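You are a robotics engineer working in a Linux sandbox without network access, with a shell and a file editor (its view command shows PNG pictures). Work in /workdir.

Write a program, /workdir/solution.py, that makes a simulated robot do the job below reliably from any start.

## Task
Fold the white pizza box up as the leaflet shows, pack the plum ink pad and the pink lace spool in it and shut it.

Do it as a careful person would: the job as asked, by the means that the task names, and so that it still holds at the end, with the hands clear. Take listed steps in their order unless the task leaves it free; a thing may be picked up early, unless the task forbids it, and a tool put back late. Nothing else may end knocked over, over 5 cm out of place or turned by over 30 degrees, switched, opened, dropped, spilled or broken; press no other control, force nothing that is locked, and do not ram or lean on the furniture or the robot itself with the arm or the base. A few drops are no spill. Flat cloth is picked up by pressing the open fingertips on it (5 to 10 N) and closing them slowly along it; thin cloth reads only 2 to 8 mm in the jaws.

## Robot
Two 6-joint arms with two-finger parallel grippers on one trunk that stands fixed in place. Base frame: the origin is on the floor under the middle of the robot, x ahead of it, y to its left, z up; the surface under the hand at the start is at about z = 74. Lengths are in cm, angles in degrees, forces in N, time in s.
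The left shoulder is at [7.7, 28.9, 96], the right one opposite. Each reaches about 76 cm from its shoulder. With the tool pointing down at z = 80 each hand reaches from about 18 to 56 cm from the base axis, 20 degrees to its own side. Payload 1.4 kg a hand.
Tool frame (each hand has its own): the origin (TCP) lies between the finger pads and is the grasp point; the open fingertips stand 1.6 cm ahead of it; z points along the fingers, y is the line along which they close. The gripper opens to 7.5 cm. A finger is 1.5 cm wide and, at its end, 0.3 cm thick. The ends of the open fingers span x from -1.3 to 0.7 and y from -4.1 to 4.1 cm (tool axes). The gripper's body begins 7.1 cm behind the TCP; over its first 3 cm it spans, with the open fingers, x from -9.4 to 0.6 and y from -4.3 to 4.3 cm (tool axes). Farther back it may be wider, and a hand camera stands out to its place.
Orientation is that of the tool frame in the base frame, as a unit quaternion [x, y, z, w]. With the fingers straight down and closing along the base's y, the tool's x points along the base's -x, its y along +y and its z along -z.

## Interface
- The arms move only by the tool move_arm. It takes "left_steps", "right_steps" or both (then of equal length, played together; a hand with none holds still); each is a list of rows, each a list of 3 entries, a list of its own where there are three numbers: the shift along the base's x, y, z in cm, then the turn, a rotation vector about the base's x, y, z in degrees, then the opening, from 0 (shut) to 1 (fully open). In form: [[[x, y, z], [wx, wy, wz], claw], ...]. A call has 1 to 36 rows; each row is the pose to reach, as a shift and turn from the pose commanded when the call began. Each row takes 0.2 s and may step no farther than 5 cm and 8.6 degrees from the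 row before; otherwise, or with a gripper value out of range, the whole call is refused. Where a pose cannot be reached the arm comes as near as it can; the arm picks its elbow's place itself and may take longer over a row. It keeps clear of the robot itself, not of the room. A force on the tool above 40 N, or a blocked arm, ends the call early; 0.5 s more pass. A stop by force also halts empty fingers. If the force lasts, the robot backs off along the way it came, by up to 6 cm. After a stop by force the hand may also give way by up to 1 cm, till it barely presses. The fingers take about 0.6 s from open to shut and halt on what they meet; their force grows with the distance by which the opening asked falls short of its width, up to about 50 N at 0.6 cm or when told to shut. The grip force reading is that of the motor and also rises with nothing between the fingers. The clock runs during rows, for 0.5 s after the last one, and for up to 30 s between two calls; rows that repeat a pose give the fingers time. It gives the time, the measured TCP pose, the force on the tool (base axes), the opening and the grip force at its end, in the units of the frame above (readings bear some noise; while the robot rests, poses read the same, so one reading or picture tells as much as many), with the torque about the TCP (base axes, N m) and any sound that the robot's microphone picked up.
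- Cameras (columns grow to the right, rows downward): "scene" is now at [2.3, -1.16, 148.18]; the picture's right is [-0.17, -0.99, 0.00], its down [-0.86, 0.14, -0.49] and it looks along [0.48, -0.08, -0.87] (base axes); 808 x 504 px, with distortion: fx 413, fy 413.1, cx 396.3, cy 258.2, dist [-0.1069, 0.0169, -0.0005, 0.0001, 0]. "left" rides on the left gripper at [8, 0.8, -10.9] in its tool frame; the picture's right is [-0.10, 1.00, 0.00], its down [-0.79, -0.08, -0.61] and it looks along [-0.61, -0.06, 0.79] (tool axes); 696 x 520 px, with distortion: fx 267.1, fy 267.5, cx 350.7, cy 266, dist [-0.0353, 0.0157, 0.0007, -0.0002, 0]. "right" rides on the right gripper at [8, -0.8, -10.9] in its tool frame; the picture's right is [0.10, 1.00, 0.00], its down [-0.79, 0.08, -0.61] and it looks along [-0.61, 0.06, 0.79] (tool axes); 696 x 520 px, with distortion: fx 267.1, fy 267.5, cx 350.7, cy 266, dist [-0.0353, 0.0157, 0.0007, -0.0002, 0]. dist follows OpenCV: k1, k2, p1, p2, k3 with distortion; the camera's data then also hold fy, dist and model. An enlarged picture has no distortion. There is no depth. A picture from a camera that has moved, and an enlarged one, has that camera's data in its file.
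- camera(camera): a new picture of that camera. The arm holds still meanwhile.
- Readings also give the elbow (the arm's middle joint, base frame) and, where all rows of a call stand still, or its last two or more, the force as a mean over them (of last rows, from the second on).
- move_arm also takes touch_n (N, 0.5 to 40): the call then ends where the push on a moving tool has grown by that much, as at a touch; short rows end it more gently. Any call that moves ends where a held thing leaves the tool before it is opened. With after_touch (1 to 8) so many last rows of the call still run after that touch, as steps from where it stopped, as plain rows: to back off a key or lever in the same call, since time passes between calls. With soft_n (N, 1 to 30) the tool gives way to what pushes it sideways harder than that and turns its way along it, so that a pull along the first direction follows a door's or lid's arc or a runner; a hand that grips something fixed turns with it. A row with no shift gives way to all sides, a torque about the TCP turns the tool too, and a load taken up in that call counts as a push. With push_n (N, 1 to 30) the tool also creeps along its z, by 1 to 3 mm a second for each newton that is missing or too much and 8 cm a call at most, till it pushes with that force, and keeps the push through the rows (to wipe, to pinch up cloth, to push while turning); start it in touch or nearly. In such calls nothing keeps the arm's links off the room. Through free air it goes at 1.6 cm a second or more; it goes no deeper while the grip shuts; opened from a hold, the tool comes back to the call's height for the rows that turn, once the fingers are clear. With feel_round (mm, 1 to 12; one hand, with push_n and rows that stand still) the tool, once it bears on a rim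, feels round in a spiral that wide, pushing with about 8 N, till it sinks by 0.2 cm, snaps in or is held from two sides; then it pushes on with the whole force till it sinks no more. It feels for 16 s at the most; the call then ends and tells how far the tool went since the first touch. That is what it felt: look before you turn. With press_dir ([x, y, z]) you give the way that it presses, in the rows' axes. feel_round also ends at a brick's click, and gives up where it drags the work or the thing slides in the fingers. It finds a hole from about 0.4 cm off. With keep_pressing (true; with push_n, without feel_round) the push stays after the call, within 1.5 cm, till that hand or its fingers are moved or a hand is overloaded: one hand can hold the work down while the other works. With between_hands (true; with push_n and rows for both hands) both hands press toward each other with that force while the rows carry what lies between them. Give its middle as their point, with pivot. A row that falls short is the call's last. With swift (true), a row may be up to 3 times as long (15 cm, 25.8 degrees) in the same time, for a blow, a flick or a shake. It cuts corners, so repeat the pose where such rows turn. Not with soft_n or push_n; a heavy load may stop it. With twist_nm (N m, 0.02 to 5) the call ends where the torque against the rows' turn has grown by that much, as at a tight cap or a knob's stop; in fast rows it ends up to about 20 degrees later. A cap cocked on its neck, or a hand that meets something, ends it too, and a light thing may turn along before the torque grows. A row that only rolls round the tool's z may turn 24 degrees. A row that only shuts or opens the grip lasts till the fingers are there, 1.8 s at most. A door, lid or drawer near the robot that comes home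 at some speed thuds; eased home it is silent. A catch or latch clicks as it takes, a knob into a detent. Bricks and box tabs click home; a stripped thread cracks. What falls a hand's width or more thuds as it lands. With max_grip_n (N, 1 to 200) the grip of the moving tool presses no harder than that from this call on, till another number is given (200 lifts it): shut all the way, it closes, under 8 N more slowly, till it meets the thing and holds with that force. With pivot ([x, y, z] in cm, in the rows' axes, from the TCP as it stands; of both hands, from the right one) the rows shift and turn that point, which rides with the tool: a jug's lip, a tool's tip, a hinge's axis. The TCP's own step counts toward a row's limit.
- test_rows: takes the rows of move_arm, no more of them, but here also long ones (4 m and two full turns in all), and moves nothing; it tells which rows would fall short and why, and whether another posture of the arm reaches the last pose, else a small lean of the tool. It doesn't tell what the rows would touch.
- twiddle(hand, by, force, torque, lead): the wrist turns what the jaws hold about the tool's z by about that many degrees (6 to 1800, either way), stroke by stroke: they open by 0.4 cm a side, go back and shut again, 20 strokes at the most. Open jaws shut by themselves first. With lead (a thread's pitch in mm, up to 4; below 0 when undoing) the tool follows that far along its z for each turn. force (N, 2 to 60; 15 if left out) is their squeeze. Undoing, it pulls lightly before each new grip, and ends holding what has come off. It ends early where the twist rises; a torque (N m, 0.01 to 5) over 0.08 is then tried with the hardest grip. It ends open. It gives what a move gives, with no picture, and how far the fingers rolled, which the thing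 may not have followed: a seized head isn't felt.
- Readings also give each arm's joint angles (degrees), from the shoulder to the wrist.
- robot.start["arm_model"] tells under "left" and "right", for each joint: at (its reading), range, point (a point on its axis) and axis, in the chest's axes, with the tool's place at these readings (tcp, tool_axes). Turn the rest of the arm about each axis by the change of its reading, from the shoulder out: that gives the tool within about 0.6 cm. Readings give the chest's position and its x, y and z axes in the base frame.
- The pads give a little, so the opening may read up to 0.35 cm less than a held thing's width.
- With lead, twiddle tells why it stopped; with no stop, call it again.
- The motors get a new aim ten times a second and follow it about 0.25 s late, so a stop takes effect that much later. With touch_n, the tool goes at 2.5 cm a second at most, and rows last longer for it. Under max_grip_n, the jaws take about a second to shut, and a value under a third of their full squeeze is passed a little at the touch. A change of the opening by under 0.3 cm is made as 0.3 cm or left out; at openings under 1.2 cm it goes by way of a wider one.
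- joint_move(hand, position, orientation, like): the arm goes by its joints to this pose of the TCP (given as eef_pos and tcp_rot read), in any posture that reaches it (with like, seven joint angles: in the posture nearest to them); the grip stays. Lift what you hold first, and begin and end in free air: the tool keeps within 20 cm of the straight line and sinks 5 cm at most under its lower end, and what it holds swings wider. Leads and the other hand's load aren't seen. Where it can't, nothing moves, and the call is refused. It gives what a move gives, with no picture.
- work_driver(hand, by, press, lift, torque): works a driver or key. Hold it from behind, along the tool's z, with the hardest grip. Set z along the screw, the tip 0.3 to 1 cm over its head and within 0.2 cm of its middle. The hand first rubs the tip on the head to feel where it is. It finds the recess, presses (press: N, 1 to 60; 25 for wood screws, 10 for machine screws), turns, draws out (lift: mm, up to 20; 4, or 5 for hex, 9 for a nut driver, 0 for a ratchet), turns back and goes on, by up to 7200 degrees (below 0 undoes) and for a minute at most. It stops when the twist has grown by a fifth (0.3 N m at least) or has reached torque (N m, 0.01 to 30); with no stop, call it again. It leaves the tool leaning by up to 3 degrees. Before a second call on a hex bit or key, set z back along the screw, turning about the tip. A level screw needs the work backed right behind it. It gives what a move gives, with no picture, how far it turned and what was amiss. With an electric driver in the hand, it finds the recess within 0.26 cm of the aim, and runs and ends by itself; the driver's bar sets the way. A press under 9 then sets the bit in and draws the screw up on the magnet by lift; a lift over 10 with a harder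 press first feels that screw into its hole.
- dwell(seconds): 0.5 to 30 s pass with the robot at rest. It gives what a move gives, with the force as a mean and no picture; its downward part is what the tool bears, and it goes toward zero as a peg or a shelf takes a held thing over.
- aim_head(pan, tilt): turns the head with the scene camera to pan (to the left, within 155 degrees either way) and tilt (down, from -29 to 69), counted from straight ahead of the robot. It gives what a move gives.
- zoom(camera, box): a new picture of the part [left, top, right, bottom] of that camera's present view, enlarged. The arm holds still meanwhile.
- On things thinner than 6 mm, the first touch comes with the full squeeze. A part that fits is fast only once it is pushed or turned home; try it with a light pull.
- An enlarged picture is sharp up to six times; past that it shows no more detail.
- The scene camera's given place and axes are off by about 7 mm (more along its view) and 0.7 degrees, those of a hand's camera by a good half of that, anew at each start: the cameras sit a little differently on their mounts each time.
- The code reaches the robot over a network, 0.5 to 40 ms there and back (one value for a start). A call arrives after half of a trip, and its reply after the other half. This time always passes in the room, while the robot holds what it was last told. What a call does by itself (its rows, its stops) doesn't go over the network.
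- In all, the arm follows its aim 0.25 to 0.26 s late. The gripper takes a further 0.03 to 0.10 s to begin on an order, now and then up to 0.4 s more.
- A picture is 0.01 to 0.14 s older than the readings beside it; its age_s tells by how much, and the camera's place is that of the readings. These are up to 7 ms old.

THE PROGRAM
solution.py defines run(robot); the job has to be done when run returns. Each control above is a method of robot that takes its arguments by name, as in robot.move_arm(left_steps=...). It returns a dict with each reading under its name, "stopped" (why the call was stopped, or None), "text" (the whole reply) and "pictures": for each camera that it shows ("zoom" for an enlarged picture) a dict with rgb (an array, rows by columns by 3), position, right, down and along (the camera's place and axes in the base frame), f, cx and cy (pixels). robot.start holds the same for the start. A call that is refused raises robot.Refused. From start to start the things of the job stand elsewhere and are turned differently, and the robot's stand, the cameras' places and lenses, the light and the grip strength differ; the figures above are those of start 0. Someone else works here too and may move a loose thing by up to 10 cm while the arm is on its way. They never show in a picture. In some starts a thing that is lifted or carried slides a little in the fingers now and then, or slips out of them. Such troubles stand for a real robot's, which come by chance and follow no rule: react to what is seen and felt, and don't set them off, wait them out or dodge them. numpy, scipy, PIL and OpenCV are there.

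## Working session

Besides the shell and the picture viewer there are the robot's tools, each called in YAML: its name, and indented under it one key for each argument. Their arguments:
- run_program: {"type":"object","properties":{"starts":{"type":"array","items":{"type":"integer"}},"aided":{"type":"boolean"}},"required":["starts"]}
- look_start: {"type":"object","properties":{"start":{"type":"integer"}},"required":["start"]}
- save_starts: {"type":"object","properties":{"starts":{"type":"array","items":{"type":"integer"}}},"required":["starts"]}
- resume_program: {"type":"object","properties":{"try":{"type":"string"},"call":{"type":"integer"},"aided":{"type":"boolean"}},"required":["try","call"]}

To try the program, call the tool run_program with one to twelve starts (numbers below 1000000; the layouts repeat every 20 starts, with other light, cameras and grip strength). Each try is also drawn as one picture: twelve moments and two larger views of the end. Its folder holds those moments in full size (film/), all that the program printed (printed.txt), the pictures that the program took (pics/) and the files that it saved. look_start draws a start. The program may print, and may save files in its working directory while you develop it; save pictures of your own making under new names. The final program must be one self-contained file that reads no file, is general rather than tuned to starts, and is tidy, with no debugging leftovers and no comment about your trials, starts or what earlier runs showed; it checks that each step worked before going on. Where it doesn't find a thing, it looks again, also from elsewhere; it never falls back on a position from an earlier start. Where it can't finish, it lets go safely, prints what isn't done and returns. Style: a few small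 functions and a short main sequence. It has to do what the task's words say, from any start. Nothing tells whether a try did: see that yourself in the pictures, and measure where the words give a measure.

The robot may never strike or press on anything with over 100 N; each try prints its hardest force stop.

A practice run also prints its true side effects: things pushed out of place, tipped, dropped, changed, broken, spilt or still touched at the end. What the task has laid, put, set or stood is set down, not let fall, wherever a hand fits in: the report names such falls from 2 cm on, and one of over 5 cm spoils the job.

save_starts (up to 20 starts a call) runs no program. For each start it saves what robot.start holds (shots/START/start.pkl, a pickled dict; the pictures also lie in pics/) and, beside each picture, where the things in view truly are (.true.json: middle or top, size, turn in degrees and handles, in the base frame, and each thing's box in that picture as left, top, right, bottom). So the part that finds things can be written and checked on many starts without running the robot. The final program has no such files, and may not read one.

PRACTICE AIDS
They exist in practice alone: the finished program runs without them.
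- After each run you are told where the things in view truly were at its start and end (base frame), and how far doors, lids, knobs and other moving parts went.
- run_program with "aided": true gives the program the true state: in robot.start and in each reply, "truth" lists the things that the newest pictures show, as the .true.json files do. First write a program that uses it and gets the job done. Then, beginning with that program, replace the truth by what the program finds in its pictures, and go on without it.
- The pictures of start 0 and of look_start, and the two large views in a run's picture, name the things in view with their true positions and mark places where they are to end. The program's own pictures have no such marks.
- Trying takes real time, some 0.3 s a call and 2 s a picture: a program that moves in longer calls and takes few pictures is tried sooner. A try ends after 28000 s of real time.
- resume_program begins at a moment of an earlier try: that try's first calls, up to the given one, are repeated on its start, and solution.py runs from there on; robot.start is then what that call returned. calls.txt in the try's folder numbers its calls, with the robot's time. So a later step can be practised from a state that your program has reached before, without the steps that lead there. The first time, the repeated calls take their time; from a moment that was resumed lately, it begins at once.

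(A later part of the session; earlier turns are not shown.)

```bash
cd /workdir && cat src/e_folding.py
```

```text
# ---------------------------------------------------------------- the tray

def hold_down(cell, hand, u, v, lean, force, tilt=0, azimuth=90):
    """Pins the blank to the table with the shut fingers."""
    R, depth = attitude(azimuth * SIGN[hand], lean, tilt), 0.1
    cell.go(hand, cell.swing(hand, cell.way((u, v, 9), R)))
    cell.make_sure()
    cell.go(hand, [cell.way((u, v, w), R) for w in (1.2, 0.6, CARD - depth, CARD - depth)])
    for _ in range(4):
        cell.hold = Hold(hand, cell.way((u, v, CARD - depth), R, force=force))
        cell.go(hand, [cell.hold.way], cm=0.4)
        lack = cell.feel(hand, TIP)[1][2] - force[2]
        if abs(lack) < 2.5:
            break
        depth += np.clip(lack / 30, -0.25, 0.25)


def let_go(cell):
    hand, way = cell.hold
    lifted = [way._replace(p=way.p + w * UP, force=np.zeros(3)) for w in (0.1, 1, 9)]
    cell.go(hand, lifted[:2], cm=0.5)
    cell.hold = None
    cell.go(hand, lifted[2:])
    cell.park(hand)


def stop_holding(cell):
    cell.park(OTHER[cell.hold.hand])
    let_go(cell)


def lift_edge(cell, hand, hinge, outward, edge, azimuth, lean, pushes, top):
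    """Presses a finger's pad against a cut edge, which lies so far out from a crease and so high, and swings it up."""
    R, finger = facing(azimuth, lean, 5, outward)
    length, flat = math.hypot(*edge), edge[1] < 1

    def at(angle, out=0.1, up=0.0, push=0.0, down=0.0):
        c, n = cs(angle + math.degrees(math.atan2(edge[1], edge[0])))
        along, across = c * outward + n * UP, c * UP - n * outward
        bending = np.interp(angle, (0, 13, 40), (0, 29, 41)) / length if push else 0
        point = hinge + (length + out) * along + (up - edge[1] + 0.5 * (not flat)) * UP
        return cell.way(point, R, 6, finger, bending * across - push * along - flat * down * UP)

    cell.go(hand, cell.swing(hand, at(0, 0.9, 8)) + [at(0, 0.9, 1)])
    if flat:
        cell.touch(hand, at(0, 0.9))
    cell.go(hand, [at(0, 0.9, 0.5), at(0, 0.8, 0.2), at(0, 0.7, down=4)], cm=0.6)
    cell.go(hand, [at(0, push=newton, down=4) for newton in np.linspace(1, pushes[0], 7)], cm=1)
    cell.go(hand, [at(top * share, push=np.interp(share, (0, 1), pushes)) for share in np.linspace(0, 1, 19) ** 1.3], cm=2)
    cell.wait(3)
    cell.go(hand, [at(top, 0, push=pushes[1] / 2), at(top, 0), at(top - 15, 0.5), at(top - 25, 2.5, 1), at(top - 25, 2.5, 7)], cm=2)


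def side_hand(s):
    return "left" if s > 0 else "right"


def crease_side(cell, s, attempt):
    """Pins a side and swings the rest of the blank up by its opposite edge, which leaves the side raised a little."""
    hand, (c, n) = side_hand(-s), cs(max(cell.angles[SIDE[-s]], 0))
    hold_down(cell, side_hand(s), 9.7 * s, -4, 36, (-3 * s, 0, -14), tilt=10)
    lift_edge(cell, hand, (8.65 * s, -4, 0), -s * X, (17.3 + 4.8 * c, 4.8 * n), 90 * SIGN[hand], 38, (9.5 + attempt, 8.5 + attempt), 44 + 2 * s)
    stop_holding(cell)
    cell.look(SIDE[-s], **{SIDE[s]: 16})


def beside(cell, s, out, w, opening, push=0.0, tilt=0.0):
    """The inner fingertip of a side's hand, so far out from that side's foot and so high."""
    hand = side_hand(s)
    R, finger = facing(90 * SIGN[hand], 38, tilt, s * X)
    return cell.way((s * (8.9 + out), 0.3 * SIGN[hand], w), R, opening, -finger, (-s * push, 0, 0))


def under_edge(cell, s, angle, out=0.0, up=0.0, push=0.0):
    """The fingertip below a side's edge, as far below as the table lets it at the start."""
    c, n = cs(angle)
    below = min(4.8 * cs(cell.angles[SIDE[s]])[1] - 0.15, 1.6)
    return beside(cell, s, 4.8 * c + 0.14 * n + 0.3 * below + out, 4.8 * n - below + up, np.interp(angle, (30, 80), (0, 3)), push)


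def bend_side(cell, s, attempt):
    """Bends a creased side till a fingertip fits well under it."""
    hand, start, at = side_hand(s), cell.angles[SIDE[s]], partial(under_edge, cell, s)
    hold_down(cell, OTHER[hand], -1.6 * s, 0, 38, (5 * s, 0, -19), tilt=10)
    cell.go(hand, cell.swing(hand, at(start, 0.9, 7)) + [at(start, 0.9, 2.5)])
    cell.go(hand, [at(start, 0.9), at(start, push=3), *(at(angle, push=9.5 + attempt) for angle in np.linspace(start + 4, 62, 8))], cm=1)
    cell.wait(4)
    cell.go(hand, [at(52, push=3), at(38), at(28, 1), at(28, 1, 7)], cm=1)
    stop_holding(cell)
    cell.look(**{SIDE[s]: 28})


def raise_side(cell, s, attempt):
    """Pushes a side over, well beyond upright, so that it springs back to upright."""
    hand, start, top, at = side_hand(s), cell.angles[SIDE[s]], 153.5 + 2 * attempt, partial(under_edge, cell, s)

    def on_face(angle):
        c, n = np.array(cs(angle - 2)) * (np.interp(angle, (115, 145), (3.2, 3.9)) - 0.15 * attempt)
        return beside(cell, s, c, 0.14 + n, 3, tilt=np.interp(angle, (92, 135), (0, 14)))

    hold_down(cell, OTHER[hand], -4 * s, 0, 38, (2.5 * s, 0, -19), tilt=10)
    cell.go(hand, cell.swing(hand, at(start, 0.7, 7)) + [at(start, 0.7, 2.5)])
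    cell.go(hand, [at(start, 0.7), *(at(angle, push=min(1 + (angle - start) / 6, 5)) for angle in np.linspace(start, 90, 9))], cm=1)
    for _ in range(22):    # the arm is too soft to follow the arc blindly
        tip, force = cell.feel(hand, on_face(90).tip)
        u, _, w = (tip - cell.box[0]) @ cell.box[1]
        angle = math.degrees(math.atan2(w - 0.14, s * u - 8.9)) + 2
        if angle > top - 1.5 or np.linalg.norm(force) > 21:
            break
        force = cell.box[1] @ (force @ cell.box[1][:, 0], 0, min(force[2], 0))
        cell.go(hand, [on_face(min(angle + np.interp(angle, (125, 140), (12, 5)), top))._replace(force=force)], cm=0.6)
    cell.wait(8)
    cell.go(hand, [on_face(angle) for angle in np.linspace(top - 12, 90, 5)] + [at(84, 0.8, 0.7), at(84, 0.8, 6)], cm=1.5)
    stop_holding(cell)
    cell.look(**{SIDE[s]: 92, ear_name(s, "left"): -30, ear_name(s, "right"): -30})


def ear_name(s, hand):
    return f"{SIDE[s]} {'front' if hand == 'left' else 'back'} ear"


def fold_ear(cell, s, hand, attempt):
    """Grips an ear from above and twists it in."""
    t, wall, now = SIGN[hand], cell.angles[SIDE[s]], cell.angles[ear_name(s, hand)]
    start, top = max(now, 0 if s > 0 else 22), 153 + attempt
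    reach, aside = cs(now - start)    # an ear that stands out backward is drawn in by the closing fingers

    def at(angle, opening=0.0, up=0.0, loose=0.0):
        along, across = (np.array([-s * n, t * c, 0]) for c, n in (cs(angle), cs(angle + 90)))
        azimuth = math.degrees(math.atan2(along[1], along[0]))
        R, out = (attitude(azimuth, 20), 5.1 - 0.5 * loose) if s > 0 else (attitude(azimuth + 180), 3.6 - loose * max(4.6 - 5 * reach, 1.3))
        side = cell.box[0] + cell.box[1] @ (8.65 * s, 7.58 * t, 0), cell.box[1] @ turn(-s * (1.5 + loose * (wall - 91.5)) * Y)
        return way_in(side, (2.4 + up) * UP + out * along + loose * 3 * aside * across, R, opening)

    hold_down(cell, OTHER[hand], 0, -16.5 * t, 30, (0, 0, -8))
    cell.go(hand, cell.swing(hand, at(start, 7, 6, 1)) + [at(start, 7, 0, 1)])
    cell.go(hand, [at(start, 2 + 5 * share, 0, share) for share in (0.9, 0.75, 0.6, 0.4, 0.2, 0, 0)], max_grip_n=200)
    cell.go(hand, [at(start)] * 2, max_grip_n=20)
    cell.go(hand, [at(angle) for angle in np.linspace(start, top, 19)], deg=8)
    cell.wait(6)
    cell.go(hand, [at(angle) for angle in np.linspace(top, 93, 8)] + [at(93, 2.5)] * 4 + [at(93, 2.5, 6)], deg=8)
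    stop_holding(cell)
    cell.look(SIDE[s], **{ear_name(s, hand): 91})


def before_front(cell, v, w, opening, tilt, side, force=(0, 0), u=-1, lean=17):
    """The left hand across the front wall, with its outer (1) or inner (-1) fingertip at v, w."""
    R, outer = facing(180, lean, tilt, Y)
    return cell.way((u, v, w), R, opening, side * outer, (0, *force))


def outside_front(front, r):
    """The point (v, w) on the front wall's outside that lies r from its foot."""
    c, n = cs(front)
    return 7.9 + r * c + CARD / 2 * n, CARD / 2 + r * n - CARD / 2 * c


def lift_front(cell, attempt):
    hold_down(cell, "right", 0, -4.5, 38, (0, 4, -16))
    lift_edge(cell, "left", (0, 13.2, 0), Y, (4.75, 0), 180, 25, (13.5 + attempt, 8 + attempt), 39 + 2 * attempt)
    stop_holding(cell)
    cell.look(inner=16)


def raise_front(cell, attempt):
    """Slides a finger under the lifted edge and on under the front wall, and stands that up."""
    def at(v, w, tilt=62, force=(0, 0)):
        return before_front(cell, v, w, 6, tilt, 1, force, lean=12)

    def rising(front, share=1.0):
        r, moment = np.interp(front, (8, 35), (6.0, 4.1)), np.interp(front, (0, 13, 40, 90), (0, 25, 35, 40))
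        force = share * moment / r * np.array(cs(front + 90 + np.interp(front, (25, 45), (25, 5))))
        return at(*outside_front(front, r), np.interp(front, (25, 80), (62, 45)), force)

    hold_down(cell, "right", -0.5, -1, 36, (0, 5, -17), -24, 140)
    cell.go("left", cell.swing("left", at(21, 8)) + [at(21, 1.7)])
    cell.go("left", [at(21, 0.1, force=(0, -1 - attempt)), at(17, 0.1, force=(-1, -1 - attempt)), at(14.1, 0.1, force=(-2, 0))], cm=1)
    cell.go("left", [rising(front) for front in np.linspace(5, 92, 18)], cm=1)
    cell.wait(7)
    cell.go("left", [rising(80, 0.4), rising(60, 0), rising(40, 0), at(17, 6, 55), at(21, 11, 45)], cm=1.2)
    stop_holding(cell)
    cell.look("inner", front=48)


def roll_front(cell, attempt):
    """One finger backs the front wall, the other sweeps the inner wall over and down, and the palm presses its tabs home."""
    def at(v, w, opening, tilt, force=(0, 0), u=-4.5, part=HEEL):
        R, outer = facing(180, np.interp(tilt, (10, 50), (-25, -5)), tilt, Y)
        return cell.way((u, v, w), R, opening, outer, (0, *force), part)

    def press(inward, *stops):
        cell.go("left", [at(8.04, w, opening, 0, (-inward, -down), 6.3, PALM) for w, opening, down in stops for _ in range(4)], cm=0.6)

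    sweep = ((3.3, 4.7, 62, (-10, -4)), (3.3, 4.5, 45, (-8, -7)), (3.3, 4.1, 30, (-7, -8)), (3.3, 3.7, 15, (-7, -8)),
             (3.2, 3.4, 0, (-7, -8)), (2.7, 3.3, 0, (-7, -8)), (2.2, 3.0, 0, (-7, -8)))
    hold_down(cell, "right", -1.5, -3.5, 36, (0, 4, -15), -24, 140)
    cell.go("left", cell.swing("left", at(22, 8, 4, 56)) + [at(20, 2.2, 4, 62)], max_grip_n=200)
    cell.go("left", [at(15.5, 2.2, 4, 62, (-1, 0)), at(12, 2.9, 4.4, 62, (-4, 0)), at(9.5, 3.3, 4.7, 62, (-6, -1)), at(8.04, *sweep[0])], cm=0.8)
    cell.go("left", [at(8.04, *stop) for stop in sweep[1:] for _ in range(2)], cm=0.8, deg=5)
    cell.expect("left", at(8.04, *sweep[-1]), 1.4)
    press(6, (5.3, 3, 12), (5.15, 2.6, 19), (5.3, 2.6, 5))
    press(1, (5.3, 2.6, 4))
    let_go(cell)
    for narrowest, hardest in ((0.85, 21), (0.85, 25), (0.7, 27), (0.95, 27), (0.8, 27)):
        press(1, (5.4, 2.2, 1), (5.5, 1.6, 0), (5.5, narrowest, 0), (5.5, narrowest, 0))
        press(1, (5.3, narrowest, 9), (5.15, narrowest, 16), (5.05, narrowest, hardest), (5.05, narrowest, hardest), (5.1, 1.8, hardest))
        if cell.clicks:
            press(1, (5.05, 1.8, 27), (5.05, 1.8, 27), (5.3, 1.8, 6))
            break
    cell.go("left", [at(8.4, *stop) for stop in ((2.1, 2, 0), (2.2, 3.5, 3), (2.4, 5, 6), (2.8, 6, 10), (4.5, 6, 20), (7, 6, 25), (12, 6, 25))], cm=1.5)
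    cell.park("left")
    cell.angles.update(top=85, inner=95, far=90, near=90)
    cell.look(front=90)


def drag(cell, place):
    """Slides the blank over the table under two fingertips, which trail behind the wrists."""
    start = place_of(cell.box)
    x, _, yaw = (start + place) / 2
    spots = {hand: (np.clip(39 - x + v * cs(yaw)[1], -6, 6), v) for hand, v in (("left", 5.5), ("right", -15.5))}

    def spot(hand, place):
        return np.array([*place[:2], 0]) + turn(place[2] * UP) @ (*spots[hand], 0)

    def at(hand, share, w, pull=0.0, push=0.0):
        shift = spot(hand, place) - spot(hand, start)
        ahead = shift / max(np.linalg.norm(shift), 1.0)
        R = turn(13 * np.cross(UP, ahead)) @ attitude(115 * SIGN[hand], 16)
        return way_in(WORLD, spot(hand, start + share * (place - start)) + w * UP, R, force=pull * ahead - push * UP)

    shortest, longest = sorted(np.linalg.norm(spot(hand, place) - spot(hand, start)) for hand in HANDS)
    if shortest < 0.4 * longest:    # it does not turn about a fingertip that stands still, so this is only the first half of a detour
        place = (start + place) / 2 + [0, 4 if start[1] < 5 else -4, 0]
    cell.move({hand: cell.swing(hand, at(hand, 0, 9)) for hand in HANDS})
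    cell.make_sure()
    cell.move({hand: [at(hand, 0, 1)] for hand in HANDS})
    for hand in HANDS:
        cell.touch(hand, at(hand, 0, CARD))
    cell.move({hand: [at(hand, share, CARD, 6.5, 9) for share in (*np.linspace(0, 1, 11), 1)] + [at(hand, 1, CARD, 0, 4)]
               for hand in HANDS}, cm=1.2)
    cell.move({hand: [at(hand, 1, w) for w in (1, 9)] for hand in HANDS})
    cell.park(*HANDS)
    cell.box = box_at(*place)
    cell.look()


# ---------------------------------------------------------------- the lid

def on_wall(cell, opening=0.0, up=0.0, box=None):
    """The left hand astride the front wall or, till that is locked, astride the far side."""
    if not cell.clicks:
        R = turn((90 - cell.angles["far"]) * Y)
        return way_in(box or cell.box, 8.65 * X + (2.6 + up) * R[:, 2], R @ attitude(90, 10), opening)
    depth = 1.3 if len(cell.items) == 2 else 2.4    # clear of what is packed
    return way_in(box or cell.box, (-1, 7.56, depth + up), attitude(180, 10), opening)


def pinch_wall(cell):
    if not cell.pinching:
        cell.go("left", cell.swing("left", on_wall(cell, 4, 8)))
        cell.make_sure()
        cell.go("left", [on_wall(cell, 4)] + [on_wall(cell)] * 5, max_grip_n=200)
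        cell.pinching = True
    cell.go("left", [on_wall(cell)])


def release_wall(cell):
    if cell.pinching:
        cell.go("left", [on_wall(cell, 3)] * 3 + [on_wall(cell, 3, 8)])
        cell.pinching = False
        cell.park("left")
        cell.look()


def carry(cell, place):
    """Takes the box to a place by one of its walls, or drags it there if none stands yet."""
    if cell.angles["far"] < 75:
        return drag(cell, place)
    pinch_wall(cell)
    cell.go("left", [on_wall(cell, box=box_at(*stop)) for stop in np.linspace(place_of(cell.box), place, 6)[1:]], cm=1.5, deg=4)
    cell.box = box_at(*place)
    if cell.clicks:
        cell.look("back", "lid")
    else:
        release_wall(cell)


def behind(cell, v, w, tilt, opening=0.0, force=(0, 0), side=1):
    """The right hand lying flat behind the box, with its lower fingertip at v, w."""
    R, lower = facing(180, 12, tilt, -Y)
    return cell.way((0, v, w), R, opening, side * lower, (0, *force))


def outside_lid(back, lid, r, out):
    """The point (v, w) that lies r along the lid and out beyond its middle layer, and the lid's normal."""
    (cb, nb), (c, n) = cs(back), cs(back + lid)
    return np.array([-7.9 - 4.8 * cb - r * c - out * n, 0.14 + 4.8 * nb + r * n - out * c]), np.array([n, c])


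def raise_back(cell, attempt):
    """Tips the tray forward to get the right hand under the lid, and pushes the back wall upright."""
    def tipped(angle):
        R, edge = turn(-angle * X), np.array([0, 8.04, 0])
        return on_wall(cell, box=(cell.box[0] + cell.box[1] @ (edge - R @ edge), cell.box[1] @ R))

    def on_lid(back, lid, r, tilt=72, out=0.0, push=0.0, slide=0.0):
        point, normal = outside_lid(back, lid, r, 0.3 + out)
        return behind(cell, *point, tilt, force=push * normal + slide * normal[::-1] * [-1, 1])

    pinch_wall(cell)
    cell.go("left", [tipped(angle) for angle in (5, 10, 15)], deg=3)
    cell.go("right", cell.swing("right", behind(cell, -38, 14, 65)) + [behind(cell, -36, 6.5, 72), behind(cell, -27.5, 6.5, 72)])
    cell.move({"left": [tipped(angle) for angle in (12, 8, 4, 0)], "right": [on_lid(12, 12, 16), on_lid(15, 15, 16)]}, cm=1.5, deg=3)
    cell.go("right", [on_lid(25, 20, 16, push=1.5), on_lid(35, 25, 16, push=1.5)], cm=2)
    cell.go("right", [on_lid(back, 25, r, push=30 / (r + 4.5), slide=-1) for back, r in ((45, 10), (50, 7), (55, 4))], cm=2)
    cell.go("right", [on_lid(back, 25, 3.5, 65, push=4.5) for back in (64, 73, 82, 91)], cm=1)
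    cell.wait(7)
    cell.go("right", [on_lid(back, 20, 3.5, 70) for back in (80, 65, 50)]
            + [on_lid(45, 20, 3.5, 70, 3), behind(cell, -32, 9, 65), cell.way((0, -34, 20), attitude(200, 20))], cm=2)
    cell.park("right")
    cell.look(back=43, lid=3)


def astride(cell, panel, angles, point, heading, flip, opening):
    """Fingers on both faces of a panel; the point and the fingers' heading are those on the flat blank."""
    R, t = folded({**cell.angles, **angles})[panel]
    along = np.array([*cs(heading), 0])
    return cell.way(R @ (*point, 0) + t, R @ np.column_stack([np.cross(flip * UP, along), flip * UP, along]), opening)


def fold_wing(cell, s, attempt):
    """Grips a wing from the lid's end and twists it in."""
    wing, back, lid = SIDE[s] + " wing", cell.angles["back"], cell.angles["lid"]
    start, top, r, heading = max(15, cell.angles[wing]), 152, 2.8, 90 + 15 * s
    rest = 0.66 * (top - 14)

    def at(angle, opening=0.0, out=0.0, loose=0.0, share=1.0):
        now = {"lid": lid + share * (60 - back - lid), wing: angle}
        way = astride(cell, wing, now, (s * (8.2 + r), -24.2) - out * np.array(cs(heading)), heading, s, opening)
        slack = r * (cs(angle)[1] - cs(cell.angles[wing])[1])
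        return way._replace(p=way.p - loose * slack * cell.box[1] @ folded(cell.angles)["lid"][0][:, 2])

    pinch_wall(cell)
    cell.go("right", cell.swing("right", at(start, 7, 7, 1, 0)) + [at(start, 7, 0, 1, 0)])
    cell.go("right", [at(start, 7 * share, 0, share, 0) for share in (1, 0.75, 0.5, 0.25, 0, 0, 0)], max_grip_n=200)
    cell.go("right", [at(start + share * (top - start), share=share) for share in np.linspace(0, 1, 20)], deg=8)
    cell.wait(7)
    cell.go("right", [at(angle) for angle in np.linspace(top, rest, 9)] + [at(rest, 2.5)] * 4 + [at(rest, 2.5, 5.5)], deg=8)
    cell.park("right")
    cell.look("back", "lid", **{wing: 90})


def fold_flap(cell, attempt):
    """Bends the flap just so far that it stays springy: it holds the lid shut by pressing on the front wall."""
    start, top = np.array([cell.angles[name] for name in ("back", "lid", "flap")]), 105 + 5 * attempt
    bent, rest = np.array([40, 0, top]), np.array([start[0], 5, 0.66 * (top - 14)])

    def at(angles, opening=0.0, out=0.0):
        return astride(cell, "flap", dict(zip(("back", "lid", "flap"), angles)), (1, -29.1 - out), 58, 1, opening)

    pinch_wall(cell)
    cell.go("right", cell.swing("right", at(start, 6, 4.5)) + [at(start, 6)] + [at(start)] * 5, max_grip_n=200)
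    cell.go("right", [at(angles) for angles in np.linspace(start, bent, 19)], cm=2)
    cell.wait(7)
    cell.go("right", [at(angles) for angles in np.linspace(bent, rest, 9)] + [at(rest, 4)] * 4 + [at(rest, 4, 9)], cm=2)
    cell.park("right")
    cell.look("back", "lid", flap=60)


def shut(cell, attempt):
    """The right hand swings back wall and lid over; the left backs the tray, then tucks the flap in."""
    def backing(push=0.0, v=8.04, w=4.3, opening=1.0):
        return before_front(cell, v, w, opening, 65, 1, (-push, 0), 0, 12)

    def swinging(lid, push, down, back=90, out=0.0):
        """The upper fingertip on the lid and, where it can reach it, the lower one on the back wall."""
        (cb, nb), (c, n) = cs(back), cs(lid)
        tilt = math.degrees(math.acos(-(0.14 - 0.14 * c + 1.14 * n) / OPEN)) - lid + 90 - back
        lower = np.array([-7.9 - 3.66 * cb - 0.14 * nb, 0.14 + 3.66 * nb - 0.14 * cb])
        hinge, normal = outside_lid(back, lid, 0, 0.3)
        behind_wall = (lower + OPEN * np.array(cs(72)) - hinge) @ normal / normal[0] if tilt > 72 else 0
        return behind(cell, lower[0] - behind_wall - out, lower[1], min(tilt, 72), OPEN, (push, -down))

    def tucking(lid, flap, out=0.0, push=0.0):
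        R, t = folded({"back": 90, "lid": lid, "flap": flap})["flap"]
        _, v, w = R @ (0, -29.8, -0.2) + t
        return backing(push, v + out, w, 0)

    release_wall(cell)
    back, lid, flap = min(cell.angles["back"], 80), np.clip(cell.angles["lid"], 2, 55), min(cell.angles["flap"], 65)
    cell.go("left", cell.swing("left", before_front(cell, 12, 9, 1, 40, 1, u=0, lean=12)))
    cell.make_sure()
    cell.go("right", cell.swing("right", behind(cell, -34, 12, 60, OPEN)))
    cell.move({"left": [backing(v=10, w=3.5), backing(v=8.2)],
               "right": [behind(cell, -32, 5, 72, OPEN), behind(cell, -25, 2.8, 72, OPEN), swinging(lid, 0, 0, back, 1)]}, cm=2)
    shares = np.linspace(0, 1, 7)
    cell.move({"left": [backing(2.5 * share) for share in shares],
               "right": [swinging(max(lid, 13 * share), 2.5 * share, 1.2 * share, back + share * (90 - back)) for share in shares]})
    cell.go("right", [swinging(angle, 3, 2.5) for angle in np.arange(65, max(lid, 16), -5)[::-1]], cm=0.5, deg=4)
    cell.move({"left": [backing(2), backing(), backing(v=9, opening=0), backing(v=11, w=6, opening=0), tucking(65, flap, 3.5), tucking(65, flap, 1)],
               "right": [swinging(65, 2, 3), swinging(65, 0, 3)]}, cm=1.2)
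    cell.move({"left": [tucking(65, flap + (107 - flap) * share, push=5 * share) for share in shares],
               "right": [swinging(65, 5 * share, 2) for share in shares]})
    lids = (68, 71, 74, 76, 78, 79, 79)
    cell.move({"left": [tucking(angle, 107, push=5) for angle in lids], "right": [swinging(angle + (angle - 65) / 7, 5, 5) for angle in lids]})
    cell.move({"left": [backing(2, 6.9, 5.6, 0), backing(0, 7.6, 5.8, 0), backing(0, 10, 6.5, 0), before_front(cell, 14, 12, 1, 40, 1)],
               "right": [swinging(81, 1, 5), swinging(81, -1, 6), swinging(81, 0, 6)]}, cm=1.5)
    cell.go("right", [swinging(angle, 1, down) for angle, down in ((83, 7), (86, 8), (89, 10), (92, 12), (92, 14))], cm=0.5, deg=4)
    cell.wait(8)
    cell.go("right", [behind(cell, -8.2, 3.8, 8, OPEN, (0, -8)), behind(cell, -8.5, 4.2, 8, OPEN), behind(cell, -9.3, 5, 8, OPEN),
                      behind(cell, -22, 16, 30, OPEN)], cm=1)
    cell.park(*HANDS)
    cell.wait(5)
    cell.angles["flap"] = 88
    cell.look(back=88, lid=92)
```

```bash
cd /workdir && cat src/b_seeing.py; cat dev/debug.py dev/b.py dev/x2.py dev/x3.py dev/x5.py dev/sub.py
```

```text
# ---------------------------------------------------------------- seeing

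class Camera:
    """A picture, with the place and the lens that it was taken through."""

    def __init__(self, picture):
        self.image = cv2.GaussianBlur(picture["rgb"].astype(np.float32), (0, 0), 0.8) + 1
        self.p = np.array(picture["position"], float)
        left, _, right = np.linalg.svd(np.column_stack([picture[axis] for axis in ("right", "down", "along")]))
        self.R = left @ right
        self.f = np.array([picture["f"], picture.get("fy", picture["f"])], float)
        self.c = np.array([picture["cx"], picture["cy"]], float)
        self.dist = np.array(picture.get("dist", np.zeros(5)), float)

    def at(self, p, R):
        other = copy.copy(self)
        other.p, other.R = p, R
        return other

    def nudged(self, x, centre):
        R = turn(x[3:])
        return self.at(centre + R @ (self.p - centre) + x[:3], R @ self.R)

    def pixels(self, points):
        d = (np.asarray(points) - self.p) @ self.R
        xy = d[..., :2] / np.maximum(d[..., 2:], 0.1)
        r2 = np.minimum((xy**2).sum(-1, keepdims=True), 4.0)
        k1, k2, p1, p2 = self.dist[:4]
        skew = 2 * xy[..., :1] * xy[..., 1:] * [p1, p2] + (r2 + 2 * xy**2) * [p2, p1]
        return self.c + self.f * (xy * (1 + k1 * r2 + k2 * r2**2) + skew)

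    def on_level(self, pixels, z):
        K = np.array([[self.f[0], 0, self.c[0]], [0, self.f[1], self.c[1]], [0, 0, 1]])
        xy = cv2.undistortPoints(np.array(pixels, float).reshape(-1, 1, 2), K, self.dist).reshape(-1, 2)
        rays = np.column_stack([xy, np.ones(len(xy))]) @ self.R.T
        return self.p + rays * ((z - self.p[2]) / rays[:, 2:])

    def whiteness(self):
        return 2 * self.image[..., 2] / (self.image[..., 0] + self.image[..., 1])

    def dark(self, share):
        brightness = self.image.max(2)
        return (brightness < share * np.percentile(brightness[::4, ::4], 90)).astype(np.uint8)

    def from_above(self, image):
        """The image laid on the table, in the cells of GRID."""
        return cv2.remap(image, self.pixels(GRID).astype(np.float32), None, cv2.INTER_LINEAR)


CELL = 0.5
GRID = np.dstack([*np.meshgrid(np.arange(10, 90, CELL), np.arange(-65, 65, CELL), indexing="ij"), np.full((160, 260), TABLE)])


def sample(image, pixels):
    return map_coordinates(image, [pixels[..., 1], pixels[..., 0]], order=1, cval=np.nan)


def fill(canvas, polygons, value):
    for polygon in np.clip(polygons, -2000, 4000):
        cv2.fillPoly(canvas, [np.round(16 * polygon).astype(np.int32)], value, shift=4)
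    return canvas


def climb(score, x, directions, steps):
    """Pattern search for the greatest score."""
    best = score(x)
    for step in steps:
        for _ in range(10):
            before = best
            for direction in directions:
                for trial in (x + step * direction, x - step * direction):
                    value = score(trial)
                    if value > best:
                        x, best = trial, value
                        break
            if best == before:
                break
    return x, best


def cut_edges(length, clear):
    """The blank's cut edges in short pieces: panel number, both ends and outward normal of each."""
    outlines = [np.array(panel[3], np.float32) for panel in PANELS.values()]
    pieces = []
    for number, outline in enumerate(outlines):
        for a, b in zip(outline, np.roll(outline, -1, 0)):
            normal = unit([(b - a)[1], (a - b)[0]])
            stops = np.linspace(a, b, int(np.linalg.norm(b - a) / length) + 1)
            for start, end in zip(stops, stops[1:]):
                beyond = [tuple(map(float, (start + end) / 2 + d * normal)) for d in clear]
                if all(cv2.pointPolygonTest(other, point, False) < 0 for other in outlines for point in beyond):
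                    pieces.append((number, [[*start, 0], [*end, 0]], [*normal, 0]))
    return [np.array(column) for column in zip(*pieces)]


CUT_PANEL, CUT_ENDS, CUT_NORMAL = cut_edges(0.9, (0.1, 0.35))
_, RIM_ENDS, RIM_NORMAL = cut_edges(0.5, (0.15, 0.5, 0.9))
FACES = np.array([[(u, v, 0) for u, v in (panel[3] + panel[3][-1:] * 12)[:12]] for panel in PANELS.values()])
SLOTS = np.array([[(s * u, v, CARD) for u, v in ((3, 7), (6.5, 7), (6.5, 7.5), (3, 7.5))] for s in SIDE])


def rim_of(box, angles):
    """Points along the card's cut edges."""
    R, t = (np.array(column)[CUT_PANEL] for column in zip(*folded(angles).values()))
    return ((CUT_ENDS[:, :1] @ R.transpose(0, 2, 1))[:, 0] + t) @ box[1].T + box[0]


def drawn(cam, box, angles, canvas):
    """Marks on the canvas where the camera would see level faces of the card (1), steep ones (2) and cut edges (4)."""
    cam = cam.at(box[1].T @ (cam.p - box[0]), box[1].T @ cam.R)
    R, t = (np.array(column) for column in zip(*folded(angles).values()))
    half = CARD / 2 * R[:, None, :, 2]
    faces = FACES @ R.transpose(0, 2, 1) + t[:, None]
    steep = R[:, 2, 2] * np.sign(((cam.p - t) * R[:, :, 2]).sum(1)) < 0.4
    both_faces = cam.pixels(np.stack([faces + half, faces - half], axis=1))
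    for panel in np.argsort(faces[..., 2].min(1) + faces[..., 2].max(1)):
        fill(canvas, both_faces[panel], 1 + int(steep[panel]))
    ends = CUT_ENDS @ R[CUT_PANEL].transpose(0, 2, 1) + t[CUT_PANEL, None]
    middle, eye = (ends.mean(1) - t[:, None]) @ R, (cam.p - t[:, None]) @ R
    share = middle[..., 2:] / (middle[..., 2:] - eye[..., 2:] + 1e-9)
    hit = (middle + share * (eye - middle))[..., :2]
    covered = (hit > FACES.min(1)[:, None, :2]) & (hit < FACES.max(1)[:, None, :2]) & (share > 0.003) & (share < 1)
    facing_eye = ((eye[CUT_PANEL, 0] - CUT_ENDS[:, 0]) * CUT_NORMAL).sum(1) > 0
    strips = np.hstack([ends + half[CUT_PANEL], (ends - half[CUT_PANEL])[:, ::-1]])
    shown = cam.pixels(np.vstack([strips[facing_eye & ~covered.all(2).any(0)], SLOTS]))
    return cv2.fillPoly(canvas, list(np.round(16 * np.clip(shown, -2000, 4000)).astype(np.int32)), 4, shift=4)


def hidden_by_robot(cam, arms):
    mask = cv2.dilate(cv2.morphologyEx(cam.dark(0.4), cv2.MORPH_OPEN, np.ones((7, 7))), np.ones((7, 7)))
    for arm in arms:
        for point in np.vstack([np.linspace(a, b, 12) for a, b in zip(arm.points[1:4], arm.points[2:5])]):
            depth = (point - cam.p) @ cam.R[:, 2]
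            if depth > 10:
                cv2.circle(mask, tuple(map(int, cam.pixels(point))), int(7.5 * cam.f[0] / depth), 1, -1)
    return mask > 0


def card_evidence(cam, hidden, white):
    """1 where the picture is as white as card, -1 where it shows wood or a cut edge, 0 where unknown."""
    return np.where(hidden, 0, np.clip((cam.whiteness() / white - 0.9) / 0.045, -1, 1)).astype(np.float32)


def edge_evidence(cam):
    """Near 1 on thin brown lines, such as the card's cut edges."""
    lines = cv2.morphologyEx(cam.image[..., 0] / (cam.image[..., 2] + 8), cv2.MORPH_TOPHAT, np.ones((9, 9)))
    return cv2.GaussianBlur(np.clip((lines - 0.05) / 0.2, 0, 1), (0, 0), 1.2)


def flat_template(yaw, size=150):
    faces = (FACES @ turn(yaw * UP).T)[..., 1::-1]
    return fill(np.zeros((size, size), np.uint8), faces / CELL + size // 2, 1)


def find_blank(cam, hidden):
    """How well the flat blank's shape is found (up to 1), how white it is there, and its place."""
    found = []
    for white in (0.88, 0.94, 1.0, 1.06):
        padded = cv2.copyMakeBorder(cam.from_above(card_evidence(cam, hidden, white)), 75, 75, 75, 75, cv2.BORDER_CONSTANT, value=0)
        for yaw in range(-60, 61, 3):
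            inside = flat_template(yaw)
            around = cv2.dilate(inside, np.ones((9, 9))) - inside
            template = (inside / inside.sum() - around / around.sum()).astype(np.float32) / 2
            _, best, _, (column, row) = cv2.minMaxLoc(cv2.matchTemplate(padded, template, cv2.TM_CCORR)[:-1, :-1])
            found.append((best, white, (*GRID[row, column, :2], yaw)))
    return max(found)


def search_box(cam, faces, backdrop, place, angles):
    """Where round this place the box's drawing covers the most card."""
    def cover(x):
        return faces[drawn(cam, box_at(*x), angles, backdrop.copy()) == 1].sum()

    shifts = np.arange(-12, 13, 3)
    return max((place + (x, y, yaw) for x in shifts for y in shifts for yaw in range(-30, 31, 15)), key=cover)


def fit_box(cam, faces, backdrop, place, angles, free):
    """Shifts the box and bends its free creases till its drawing agrees best with the picture."""
    def drawing(x, canvas):
        return drawn(cam, box_at(*x[:3]), {**angles, **dict(zip(free, x[3:]))}, canvas)

    def score(x, edge_weight):
        marks = drawing(x, backdrop.copy())
        agreement = [cv2.mean(image, marks & mark)[0] * cv2.countNonZero(marks & mark) for mark, image in gains.items()]
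        return np.dot(agreement, (1, 1, edge_weight)) - 3 * np.minimum(abs(x - guess)[3:], 40).sum()

    def refined(x, edge_weights):
        for edge_weight in edge_weights:
            merit = partial(score, edge_weight=edge_weight)
            for bend in bends:
                trials = x + np.outer(np.arange(-150, 151, 3), bend)
                x = max([x, *(trial for trial in trials if (lowest < trial[3:]).all() and (trial[3:] < highest).all())], key=merit)
            x, best = climb(merit, x, shifts + [10 * bend for bend in bends], (0.3, 0.12, 0.05))
        return x, best

    guess = np.r_[place, [angles[name] for name in free]]
    gains = {1: faces, 2: np.maximum(faces, -0.15), 4: edge_evidence(cam) * (faces != 0)}   # steep faces take on the table's colour
    axes, lowest = np.eye(len(guess)), np.array([-75 if "ear" in name else -8 for name in free])
    highest = np.array([100 if name in ("back", "lid") else 125 for name in free])
    shifts = [axes[0], axes[1], 4 * axes[2], 4 * axes[2] - 0.45 * axes[0]]
    bends = list(axes[3:]) + [axes[3 + i] - axes[3 + j] for i, a in enumerate(free) for j, b in enumerate(free) if PANELS[b][0] == a]
    shifted, _ = climb(partial(score, edge_weight=0), guess, shifts, (2, 0.7, 0.25))
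    nearby = np.arange(-6, 7) * 0.45
    nudged = max((guess + x * axes[0] + y * axes[1] for x in nearby for y in nearby), key=partial(score, edge_weight=9))
    x, _ = max(refined(shifted, (0, 4, 9)), refined(nudged, (4, 9)), key=lambda result: result[1])
    covered = faces[drawing(x, np.zeros_like(backdrop)) == 1]
    return x[:3], dict(zip(free, x[3:])), covered.sum() / (abs(covered).sum() + 1)


def fit_flat(cam, centre, box, reaches, cm, deg):
    """Moves the camera about centre till the flat blank's rim lies on the picture's edges.

    Returns the camera, how firmly the picture holds it, and the number of rim points that fit.
    """
    points, normals = (RIM_ENDS.mean(1) + CARD * UP) @ box[1].T + box[0], RIM_NORMAL @ box[1].T
    dark = cv2.dilate(cam.dark(0.3), np.ones((5, 5))).astype(np.float32)
    x, prior = np.zeros(6), np.repeat([1 / cm, 1 / deg], 3) ** 2
    for reach in reaches:
        now = cam.nudged(x, centre)
        at = now.pixels(points)
        out = (now.pixels(points + 0.05 * np.cross(UP, normals)) - at)[:, ::-1] * [1, -1]
        out *= np.sign(((now.pixels(points + 0.05 * normals) - at) * out).sum(1))[:, None]
        out /= np.linalg.norm(out, axis=1, keepdims=True) + 1e-9
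        line = at[:, None] + out[:, None] * np.arange(-reach, reach + 0.1, 0.25)[:, None]
        image, gap = (250 * cam.whiteness(), 2) if reach > 4 else (cam.image[..., 2], 1)
        step = np.nan_to_num(sample(image, line - gap * out[:, None]) - sample(image, line + gap * out[:, None]))
        step[sample(dark, line) > 0] = 0
        ok = (step.max(1) > 10) & ((points - now.p) @ now.R[:, 2] > 0.45 * np.linalg.norm(points - now.p, axis=1))
        found = line[np.arange(len(points)), step.argmax(1)][ok]

        def miss(y):
            return ((cam.nudged(y, centre).pixels(points[ok]) - found) * out[ok]).sum(1)

        scale = max(0.5, reach / 4)
        for _ in range(4):
            r = miss(x)
            J = np.column_stack([(miss(x + 1e-3 * axis) - r) / 1e-3 for axis in np.eye(6)])
            weight = 1 / (1 + (r / scale) ** 2) / (4 * scale) ** 2
            firmness = J.T @ (J * weight[:, None])
            x = x - np.linalg.solve(firmness + np.diag(prior), J.T @ (weight * r) + prior * x)
    return cam.nudged(x, centre), firmness, int((abs(miss(x)) < 1).sum())


def finger_corners(cam, read, width):
    """The two fingertips' corners in the tool frame and in the hand camera's picture."""
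    points, pixels = TIP + np.outer([-1, 1], (width / 2 + 0.12) * Y), []
    for x, y in (cam.pixels(read[0] + points @ read[1].T) - 20).astype(int):
        grey = cv2.resize(cam.image[y:y + 48, x:x + 40].mean(2), None, fx=6, fy=6, interpolation=cv2.INTER_CUBIC)
        _, labels = cv2.connectedComponents((grey < (np.percentile(grey, 3) + np.median(grey[:40])) / 2).astype(np.uint8))
        rows, columns = np.nonzero(labels == np.bincount(labels[-1], minlength=2)[1:].argmax() + 1)
        if not len(rows):
            return None
        pixels.append([x + (columns[rows < rows.min() + 15].mean() + 0.5) / 6 - 0.5, y + rows.min() / 6 - 0.5])
    return points, np.array(pixels)


Item = namedtuple("Item", "name hand rim height width keep_off colour")
PAD = Item("plum ink pad", "left", np.array([(u * 2.4, v * 3.4, 0) for u in (-1, 1) for v in (-1, 1)]), 1.7, 5.0, 30.5,
           lambda r, g, b: (b > 1.2 * g) & (r > 1.15 * g) & (b > 0.85 * r))
SPOOL = Item("pink lace spool", "right", np.array([(*cs(a), 0) for a in range(0, 360, 20)]) * 2.7, 1.8, 5.4, 28.0,
             lambda r, g, b: (r > 1.3 * g) & (b > 0.9 * g) & (b < 1.22 * g) & (r > 1.12 * b))


def patches(cam, colour):
    """Convex outlines of what may have this colour, be the light warm or cold."""
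    for cast in (0.94, 1.0, 1.06):
        mask = (colour(*(cam.image * [cast, 1, 1 / cast]).transpose(2, 0, 1)) & (cam.image.max(2) > 30)).astype(np.uint8)
        mask = cv2.morphologyEx(cv2.morphologyEx(mask, cv2.MORPH_OPEN, np.ones((2, 2))), cv2.MORPH_CLOSE, np.ones((5, 5)))
        hulls = (cv2.convexHull(contour) for contour in cv2.findContours(mask, cv2.RETR_EXTERNAL, cv2.CHAIN_APPROX_SIMPLE)[0])
        yield from (hull.astype(np.float32) for hull in hulls if cv2.contourArea(hull) > 150)


def find_item(cam, item, near=None):
    """The place (x, y, yaw) of an item that lies flat, from the patch of its colour; None if unseen."""
    def outline(x):
        rim = item.rim @ turn(x[2] * UP).T + [x[0], x[1], TABLE]
        return cv2.convexHull(cam.pixels(np.vstack([rim, rim + item.height * UP])).astype(np.float32))

    def overlap(x):
        mine = outline(x)
        both = cv2.intersectConvexConvex(mine, patch)[0]
        return both / (cv2.contourArea(mine) + cv2.contourArea(patch) - both + 1e-6)

    found = [(0.0, None)]
    for patch in patches(cam, item.colour):
        x, y, _ = cam.on_level(patch.mean(0), TABLE + item.height / 2)[0]
        start = max((np.array([x, y, yaw]) for yaw in range(-90, 90, 15)), key=overlap)
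        if overlap(start) > 0.4 and (near is None or math.dist((x, y), near[:2]) < 14):
            found.append(climb(overlap, start, np.diag([1, 1, 15]), (0.5, 0.2, 0.08, 0.03))[::-1])
    fit, place = max(found, key=lambda pair: pair[0])
    return place if fit > 0.79 else None


# ================================================================ DEV LAYER
import pickle, base64, zlib, time, signal
np.set_printoptions(precision=2, suppress=True, linewidth=200)
NAMES = {"left side": "far", "right side": "near", "left front ear": "far front ear", "right front ear": "near front ear", "left back ear": "far back ear", "right back ear": "near back ear", "front wall": "front", "wall top": "top", "inner wall": "inner", "back wall": "back", "lid": "lid", "lid flap": "flap", "left lid wing": "far wing", "right lid wing": "near wing"}
SHORT = lambda n: n if " " not in n else "".join(w[0] for w in n.split())
class DBG: calls = 0; log = []; marks = {}; told = {}; verbose = 0; lines = []; looks = []
def say(*a, level=0):
    s = re.sub(r"\[ +", "[", re.sub(" +", " ", " ".join(map(str, a))))
    DBG.lines.append(s)
    if level <= DBG.verbose: print(s)
def truth(cell):
    t = cell.reply.get("truth") or []
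    return {x["name"].replace("white pizza box ", ""): x for x in (t["things"] if isinstance(t, dict) else t)}
def true_place(cell):
    b = truth(cell).get("white pizza box")
    return None if not b or "centre" not in b else np.array([*b["centre"][:2], (b["yaw"] + 360) % 360 - 180, b["tilt"]])
def true_angles(cell):
    T = truth(cell); return {v: T[k]["now"] for k, v in NAMES.items() if k in T and "now" in T[k]}
_call = Cell.call
def call(self, control, **k):
    r = _call(self, control, **k); DBG.calls += 1
    A = true_angles(self); ch = {n: a for n, a in A.items() if abs(a - DBG.told.get(n, 0)) >= 1.5}; DBG.told.update(ch)
    import traceback
    where = "<".join(f.name for f in traceback.extract_stack()[::-1] if f.name not in ("call", "play", "move", "go", "<module>", "<lambda>", "run", "achieve", "_achieve", "look_", "do_job", "experiment", "persist", "prepare", "touch_", "bear_") and "solution" in f.filename)[:26]
    DBG.log.append((DBG.calls, control, where, dict(self.aim), {a: b for a, b in r.items() if a not in ("pictures", "arm_model")}))
    heard = [l for l in r["text"].split("\n") if "heard" in l]
    if control == "move_arm":
        s = f"#{DBG.calls} {where}"
        for h in HANDS:
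            if h + "_steps" in k and self.read(h)[0][2] < 90: s += f" {h[0].upper()}{self.box[1].T @ (self.model[h].tool(joints(h, *self.read(h)))[0] - self.box[0])}|{np.linalg.norm(r[h + '_wrist_force']):.0f} w{self.width(h):.1f}"
        say(s, true_place(self), *(f"{SHORT(n)}={a:.0f}" for n, a in ch.items()), *heard, level=2)
    if r["stopped"] or "out of reach" in r["text"]: say(f"#{DBG.calls} {where} STOP", (r["stopped"] or "")[:110], [l[:150] for l in r["text"].split("\n") if "out of reach" in l], level=1 if "left the tool" in (r["stopped"] or "") else 0)
    return r
Cell.call = call
_fit = fit_box
_play = Cell.play
def play(self, rows, options):
    left = _play(self, rows, options)
    if DBG.lines and re.match(r"#\d+ (raise_side|lift_edge|hold_down)", DBG.lines[-1]):
        h = next(iter(rows[0])); DBG.lines[-1] += re.sub(" +", " ", f" F{np.round(self.box[1].T @ self.feel(h, TIP)[1], 1)}")
    return left
Cell.play = play
def fit_box(*a):
    out = _fit(*a); DBG.fit = out[2]; DBG.looks.append((DBG.calls, a[0].p, a[0].R, a[3:], out)); return out
_look = Cell.look
def look_(self, *free, **expected):
    try: return _look(self, *free, **expected)
    finally:
        A, tp = true_angles(self), true_place(self)
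        say(f"#{DBG.calls} look", np.round(place_of(self.box), 1), "" if tp is None else np.round(place_of(self.box) - tp[:3], 1), f"fit {DBG.fit:.2f}", *(f"{SHORT(n)}={self.angles[n]:.0f}" + (f"/{A[n]:.0f}" if n in A else "") for n in (*free, *expected)), level=1)
Cell.look = look_
_touch = Cell.touch
def touch_(self, hand, way):
    z = self.model[hand].x[2]; _touch(self, hand, way); say(f"touch {hand} {self.model[hand].x[2] - z:.2f}", level=1)
Cell.touch = touch_
def mark(cell, tag):
    d = {k: v for k, v in cell.__dict__.items() if k not in ("robot", "reply", "model", "eye", "items")}
    d.update(x={h: (m.x, 0) for h, m in cell.model.items()}, eye={**cell.eye.__dict__, "image": None}, items={n: p for n, (_, p) in cell.items.items()}, calls=DBG.calls)
    DBG.marks[tag] = zlib.compress(pickle.dumps(d)); say("MARK", tag, DBG.calls, level=1)
def restore(cell, blob):
    d = pickle.loads(zlib.decompress(blob))
    for h, (x, droop) in d.pop("x").items(): cell.model[h].x = x
    cell.eye = Camera.__new__(Camera); cell.eye.__dict__.update(d.pop("eye"), image=np.zeros((504, 808, 3), np.float32))
    cell.items = {n: (PAD if n == PAD.name else SPOOL, p) for n, p in d.pop("items").items()}
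    DBG.calls = d.pop("calls"); cell.__dict__.update(d)
    return cell
def flush():
    pickle.dump(DBG.marks, open("marks.pkl", "wb")); pickle.dump((DBG.log, DBG.looks), open("log.pkl", "wb")); open("trace.txt", "w").write("\n".join(DBG.lines))
_Stopped_init = Stopped.__init__
def _stopped(self, *a): _Stopped_init(self, *a); say("Stopped:", str(a[0])[:60])
Stopped.__init__ = _stopped
_achieve = achieve
class Enough(Exception): pass
DBG.until = None
def achieve(cell, step):
    if is_done(cell, step): return
    n = DBG.calls
    try: _achieve(cell, step)
    finally:
        A = true_angles(cell)
        say(f"== {step.what} #{n}-{DBG.calls} at", np.round(place_of(cell.box)), *(f"{SHORT(k)}={cell.angles[k]:.0f}" + (f"/{A[k]:.0f}" if k in A else "") for k in "+".join(step.limits).split("+")))
    mark(cell, step.what)
    if DBG.until and DBG.until in step.what: raise Enough()
_persist = persist
def persist(cell, what, attempt):
    n = DBG.calls; _persist(cell, what, attempt); say(f"== {what} #{n}-{DBG.calls}", level=0 if "pack" in what or DBG.calls - n > 40 else 1); mark(cell, what)
    if DBG.until and DBG.until in what: raise Enough()
def run(robot):
    import resource; resource.setrlimit(resource.RLIMIT_CPU, (1500, 1500))
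    DBG.calls = 0; DBG.log = []; DBG.marks = {}; DBG.told = {}; DBG.lines = []; DBG.looks = []
    cell = Cell(robot); t = time.time()
    if STATE: restore(cell, base64.b64decode(STATE))
    try: experiment(cell)
    except (Unfinished, Stopped, Enough) as why: say("ENDED:", why)
    finally: say(f"calls {DBG.calls} real {time.time() - t:.0f}s"); flush()
#!/usr/bin/env python3
"""b.py exp.py [rundir tag]: src + dev layer + experiment -> solution.py"""
import sys,glob,pickle,base64,zlib
src=''.join(open(f).read() for f in sorted(glob.glob('/workdir/src/*.py')))+open('/workdir/dev/debug.py').read()
state=None
if len(sys.argv)>2:
    blob=pickle.load(open(glob.glob(f'/workdir/runs/{sys.argv[2]}')[0]+'/marks.pkl','rb'))[sys.argv[3]]
    state=base64.b64encode(blob); print('resume call',pickle.loads(zlib.decompress(blob))['calls'],len(state))
src+=f'STATE={state!r}\n'+open('/workdir/dev/'+sys.argv[1]).read()
compile(src,'solution.py','exec'); open('/workdir/solution.py','w').write(src)
def experiment(cell):
    DBG.verbose = 0
    do_job(cell)
def experiment(cell):
    DBG.verbose=-1
    try: prepare(cell); do_job(cell); print("ALL DONE", DBG.calls)
    except Unfinished as why: withdraw(cell); print("UNFINISHED", why, DBG.calls)
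def experiment(cell):
    DBG.verbose = 0; DBG.until = "stand the near"
    do_job(cell)
def sub(f,*pairs):
    f='/workdir/'+f; s=open(f).read()
    for a,b in zip(pairs[::2],pairs[1::2]):
        assert s.count(a)==1,(f,a,s.count(a)); s=s.replace(a,b)
    open(f,'w').write(s)
def fn(f,name,text):
    """replace a top-level function or a method by name"""
    import re
    f='/workdir/'+f; s=open(f).read(); m=re.search(r'^( *)def '+name+r'\(',s,re.M); assert m,name
    e=re.search(r'\n\n+(?= {0,%d}\S)|\n*\Z'%len(m[1]),s[m.start():]); 
    open(f,'w').write(s[:m.start()]+text.strip('\n')+s[m.start()+e.start():])
```

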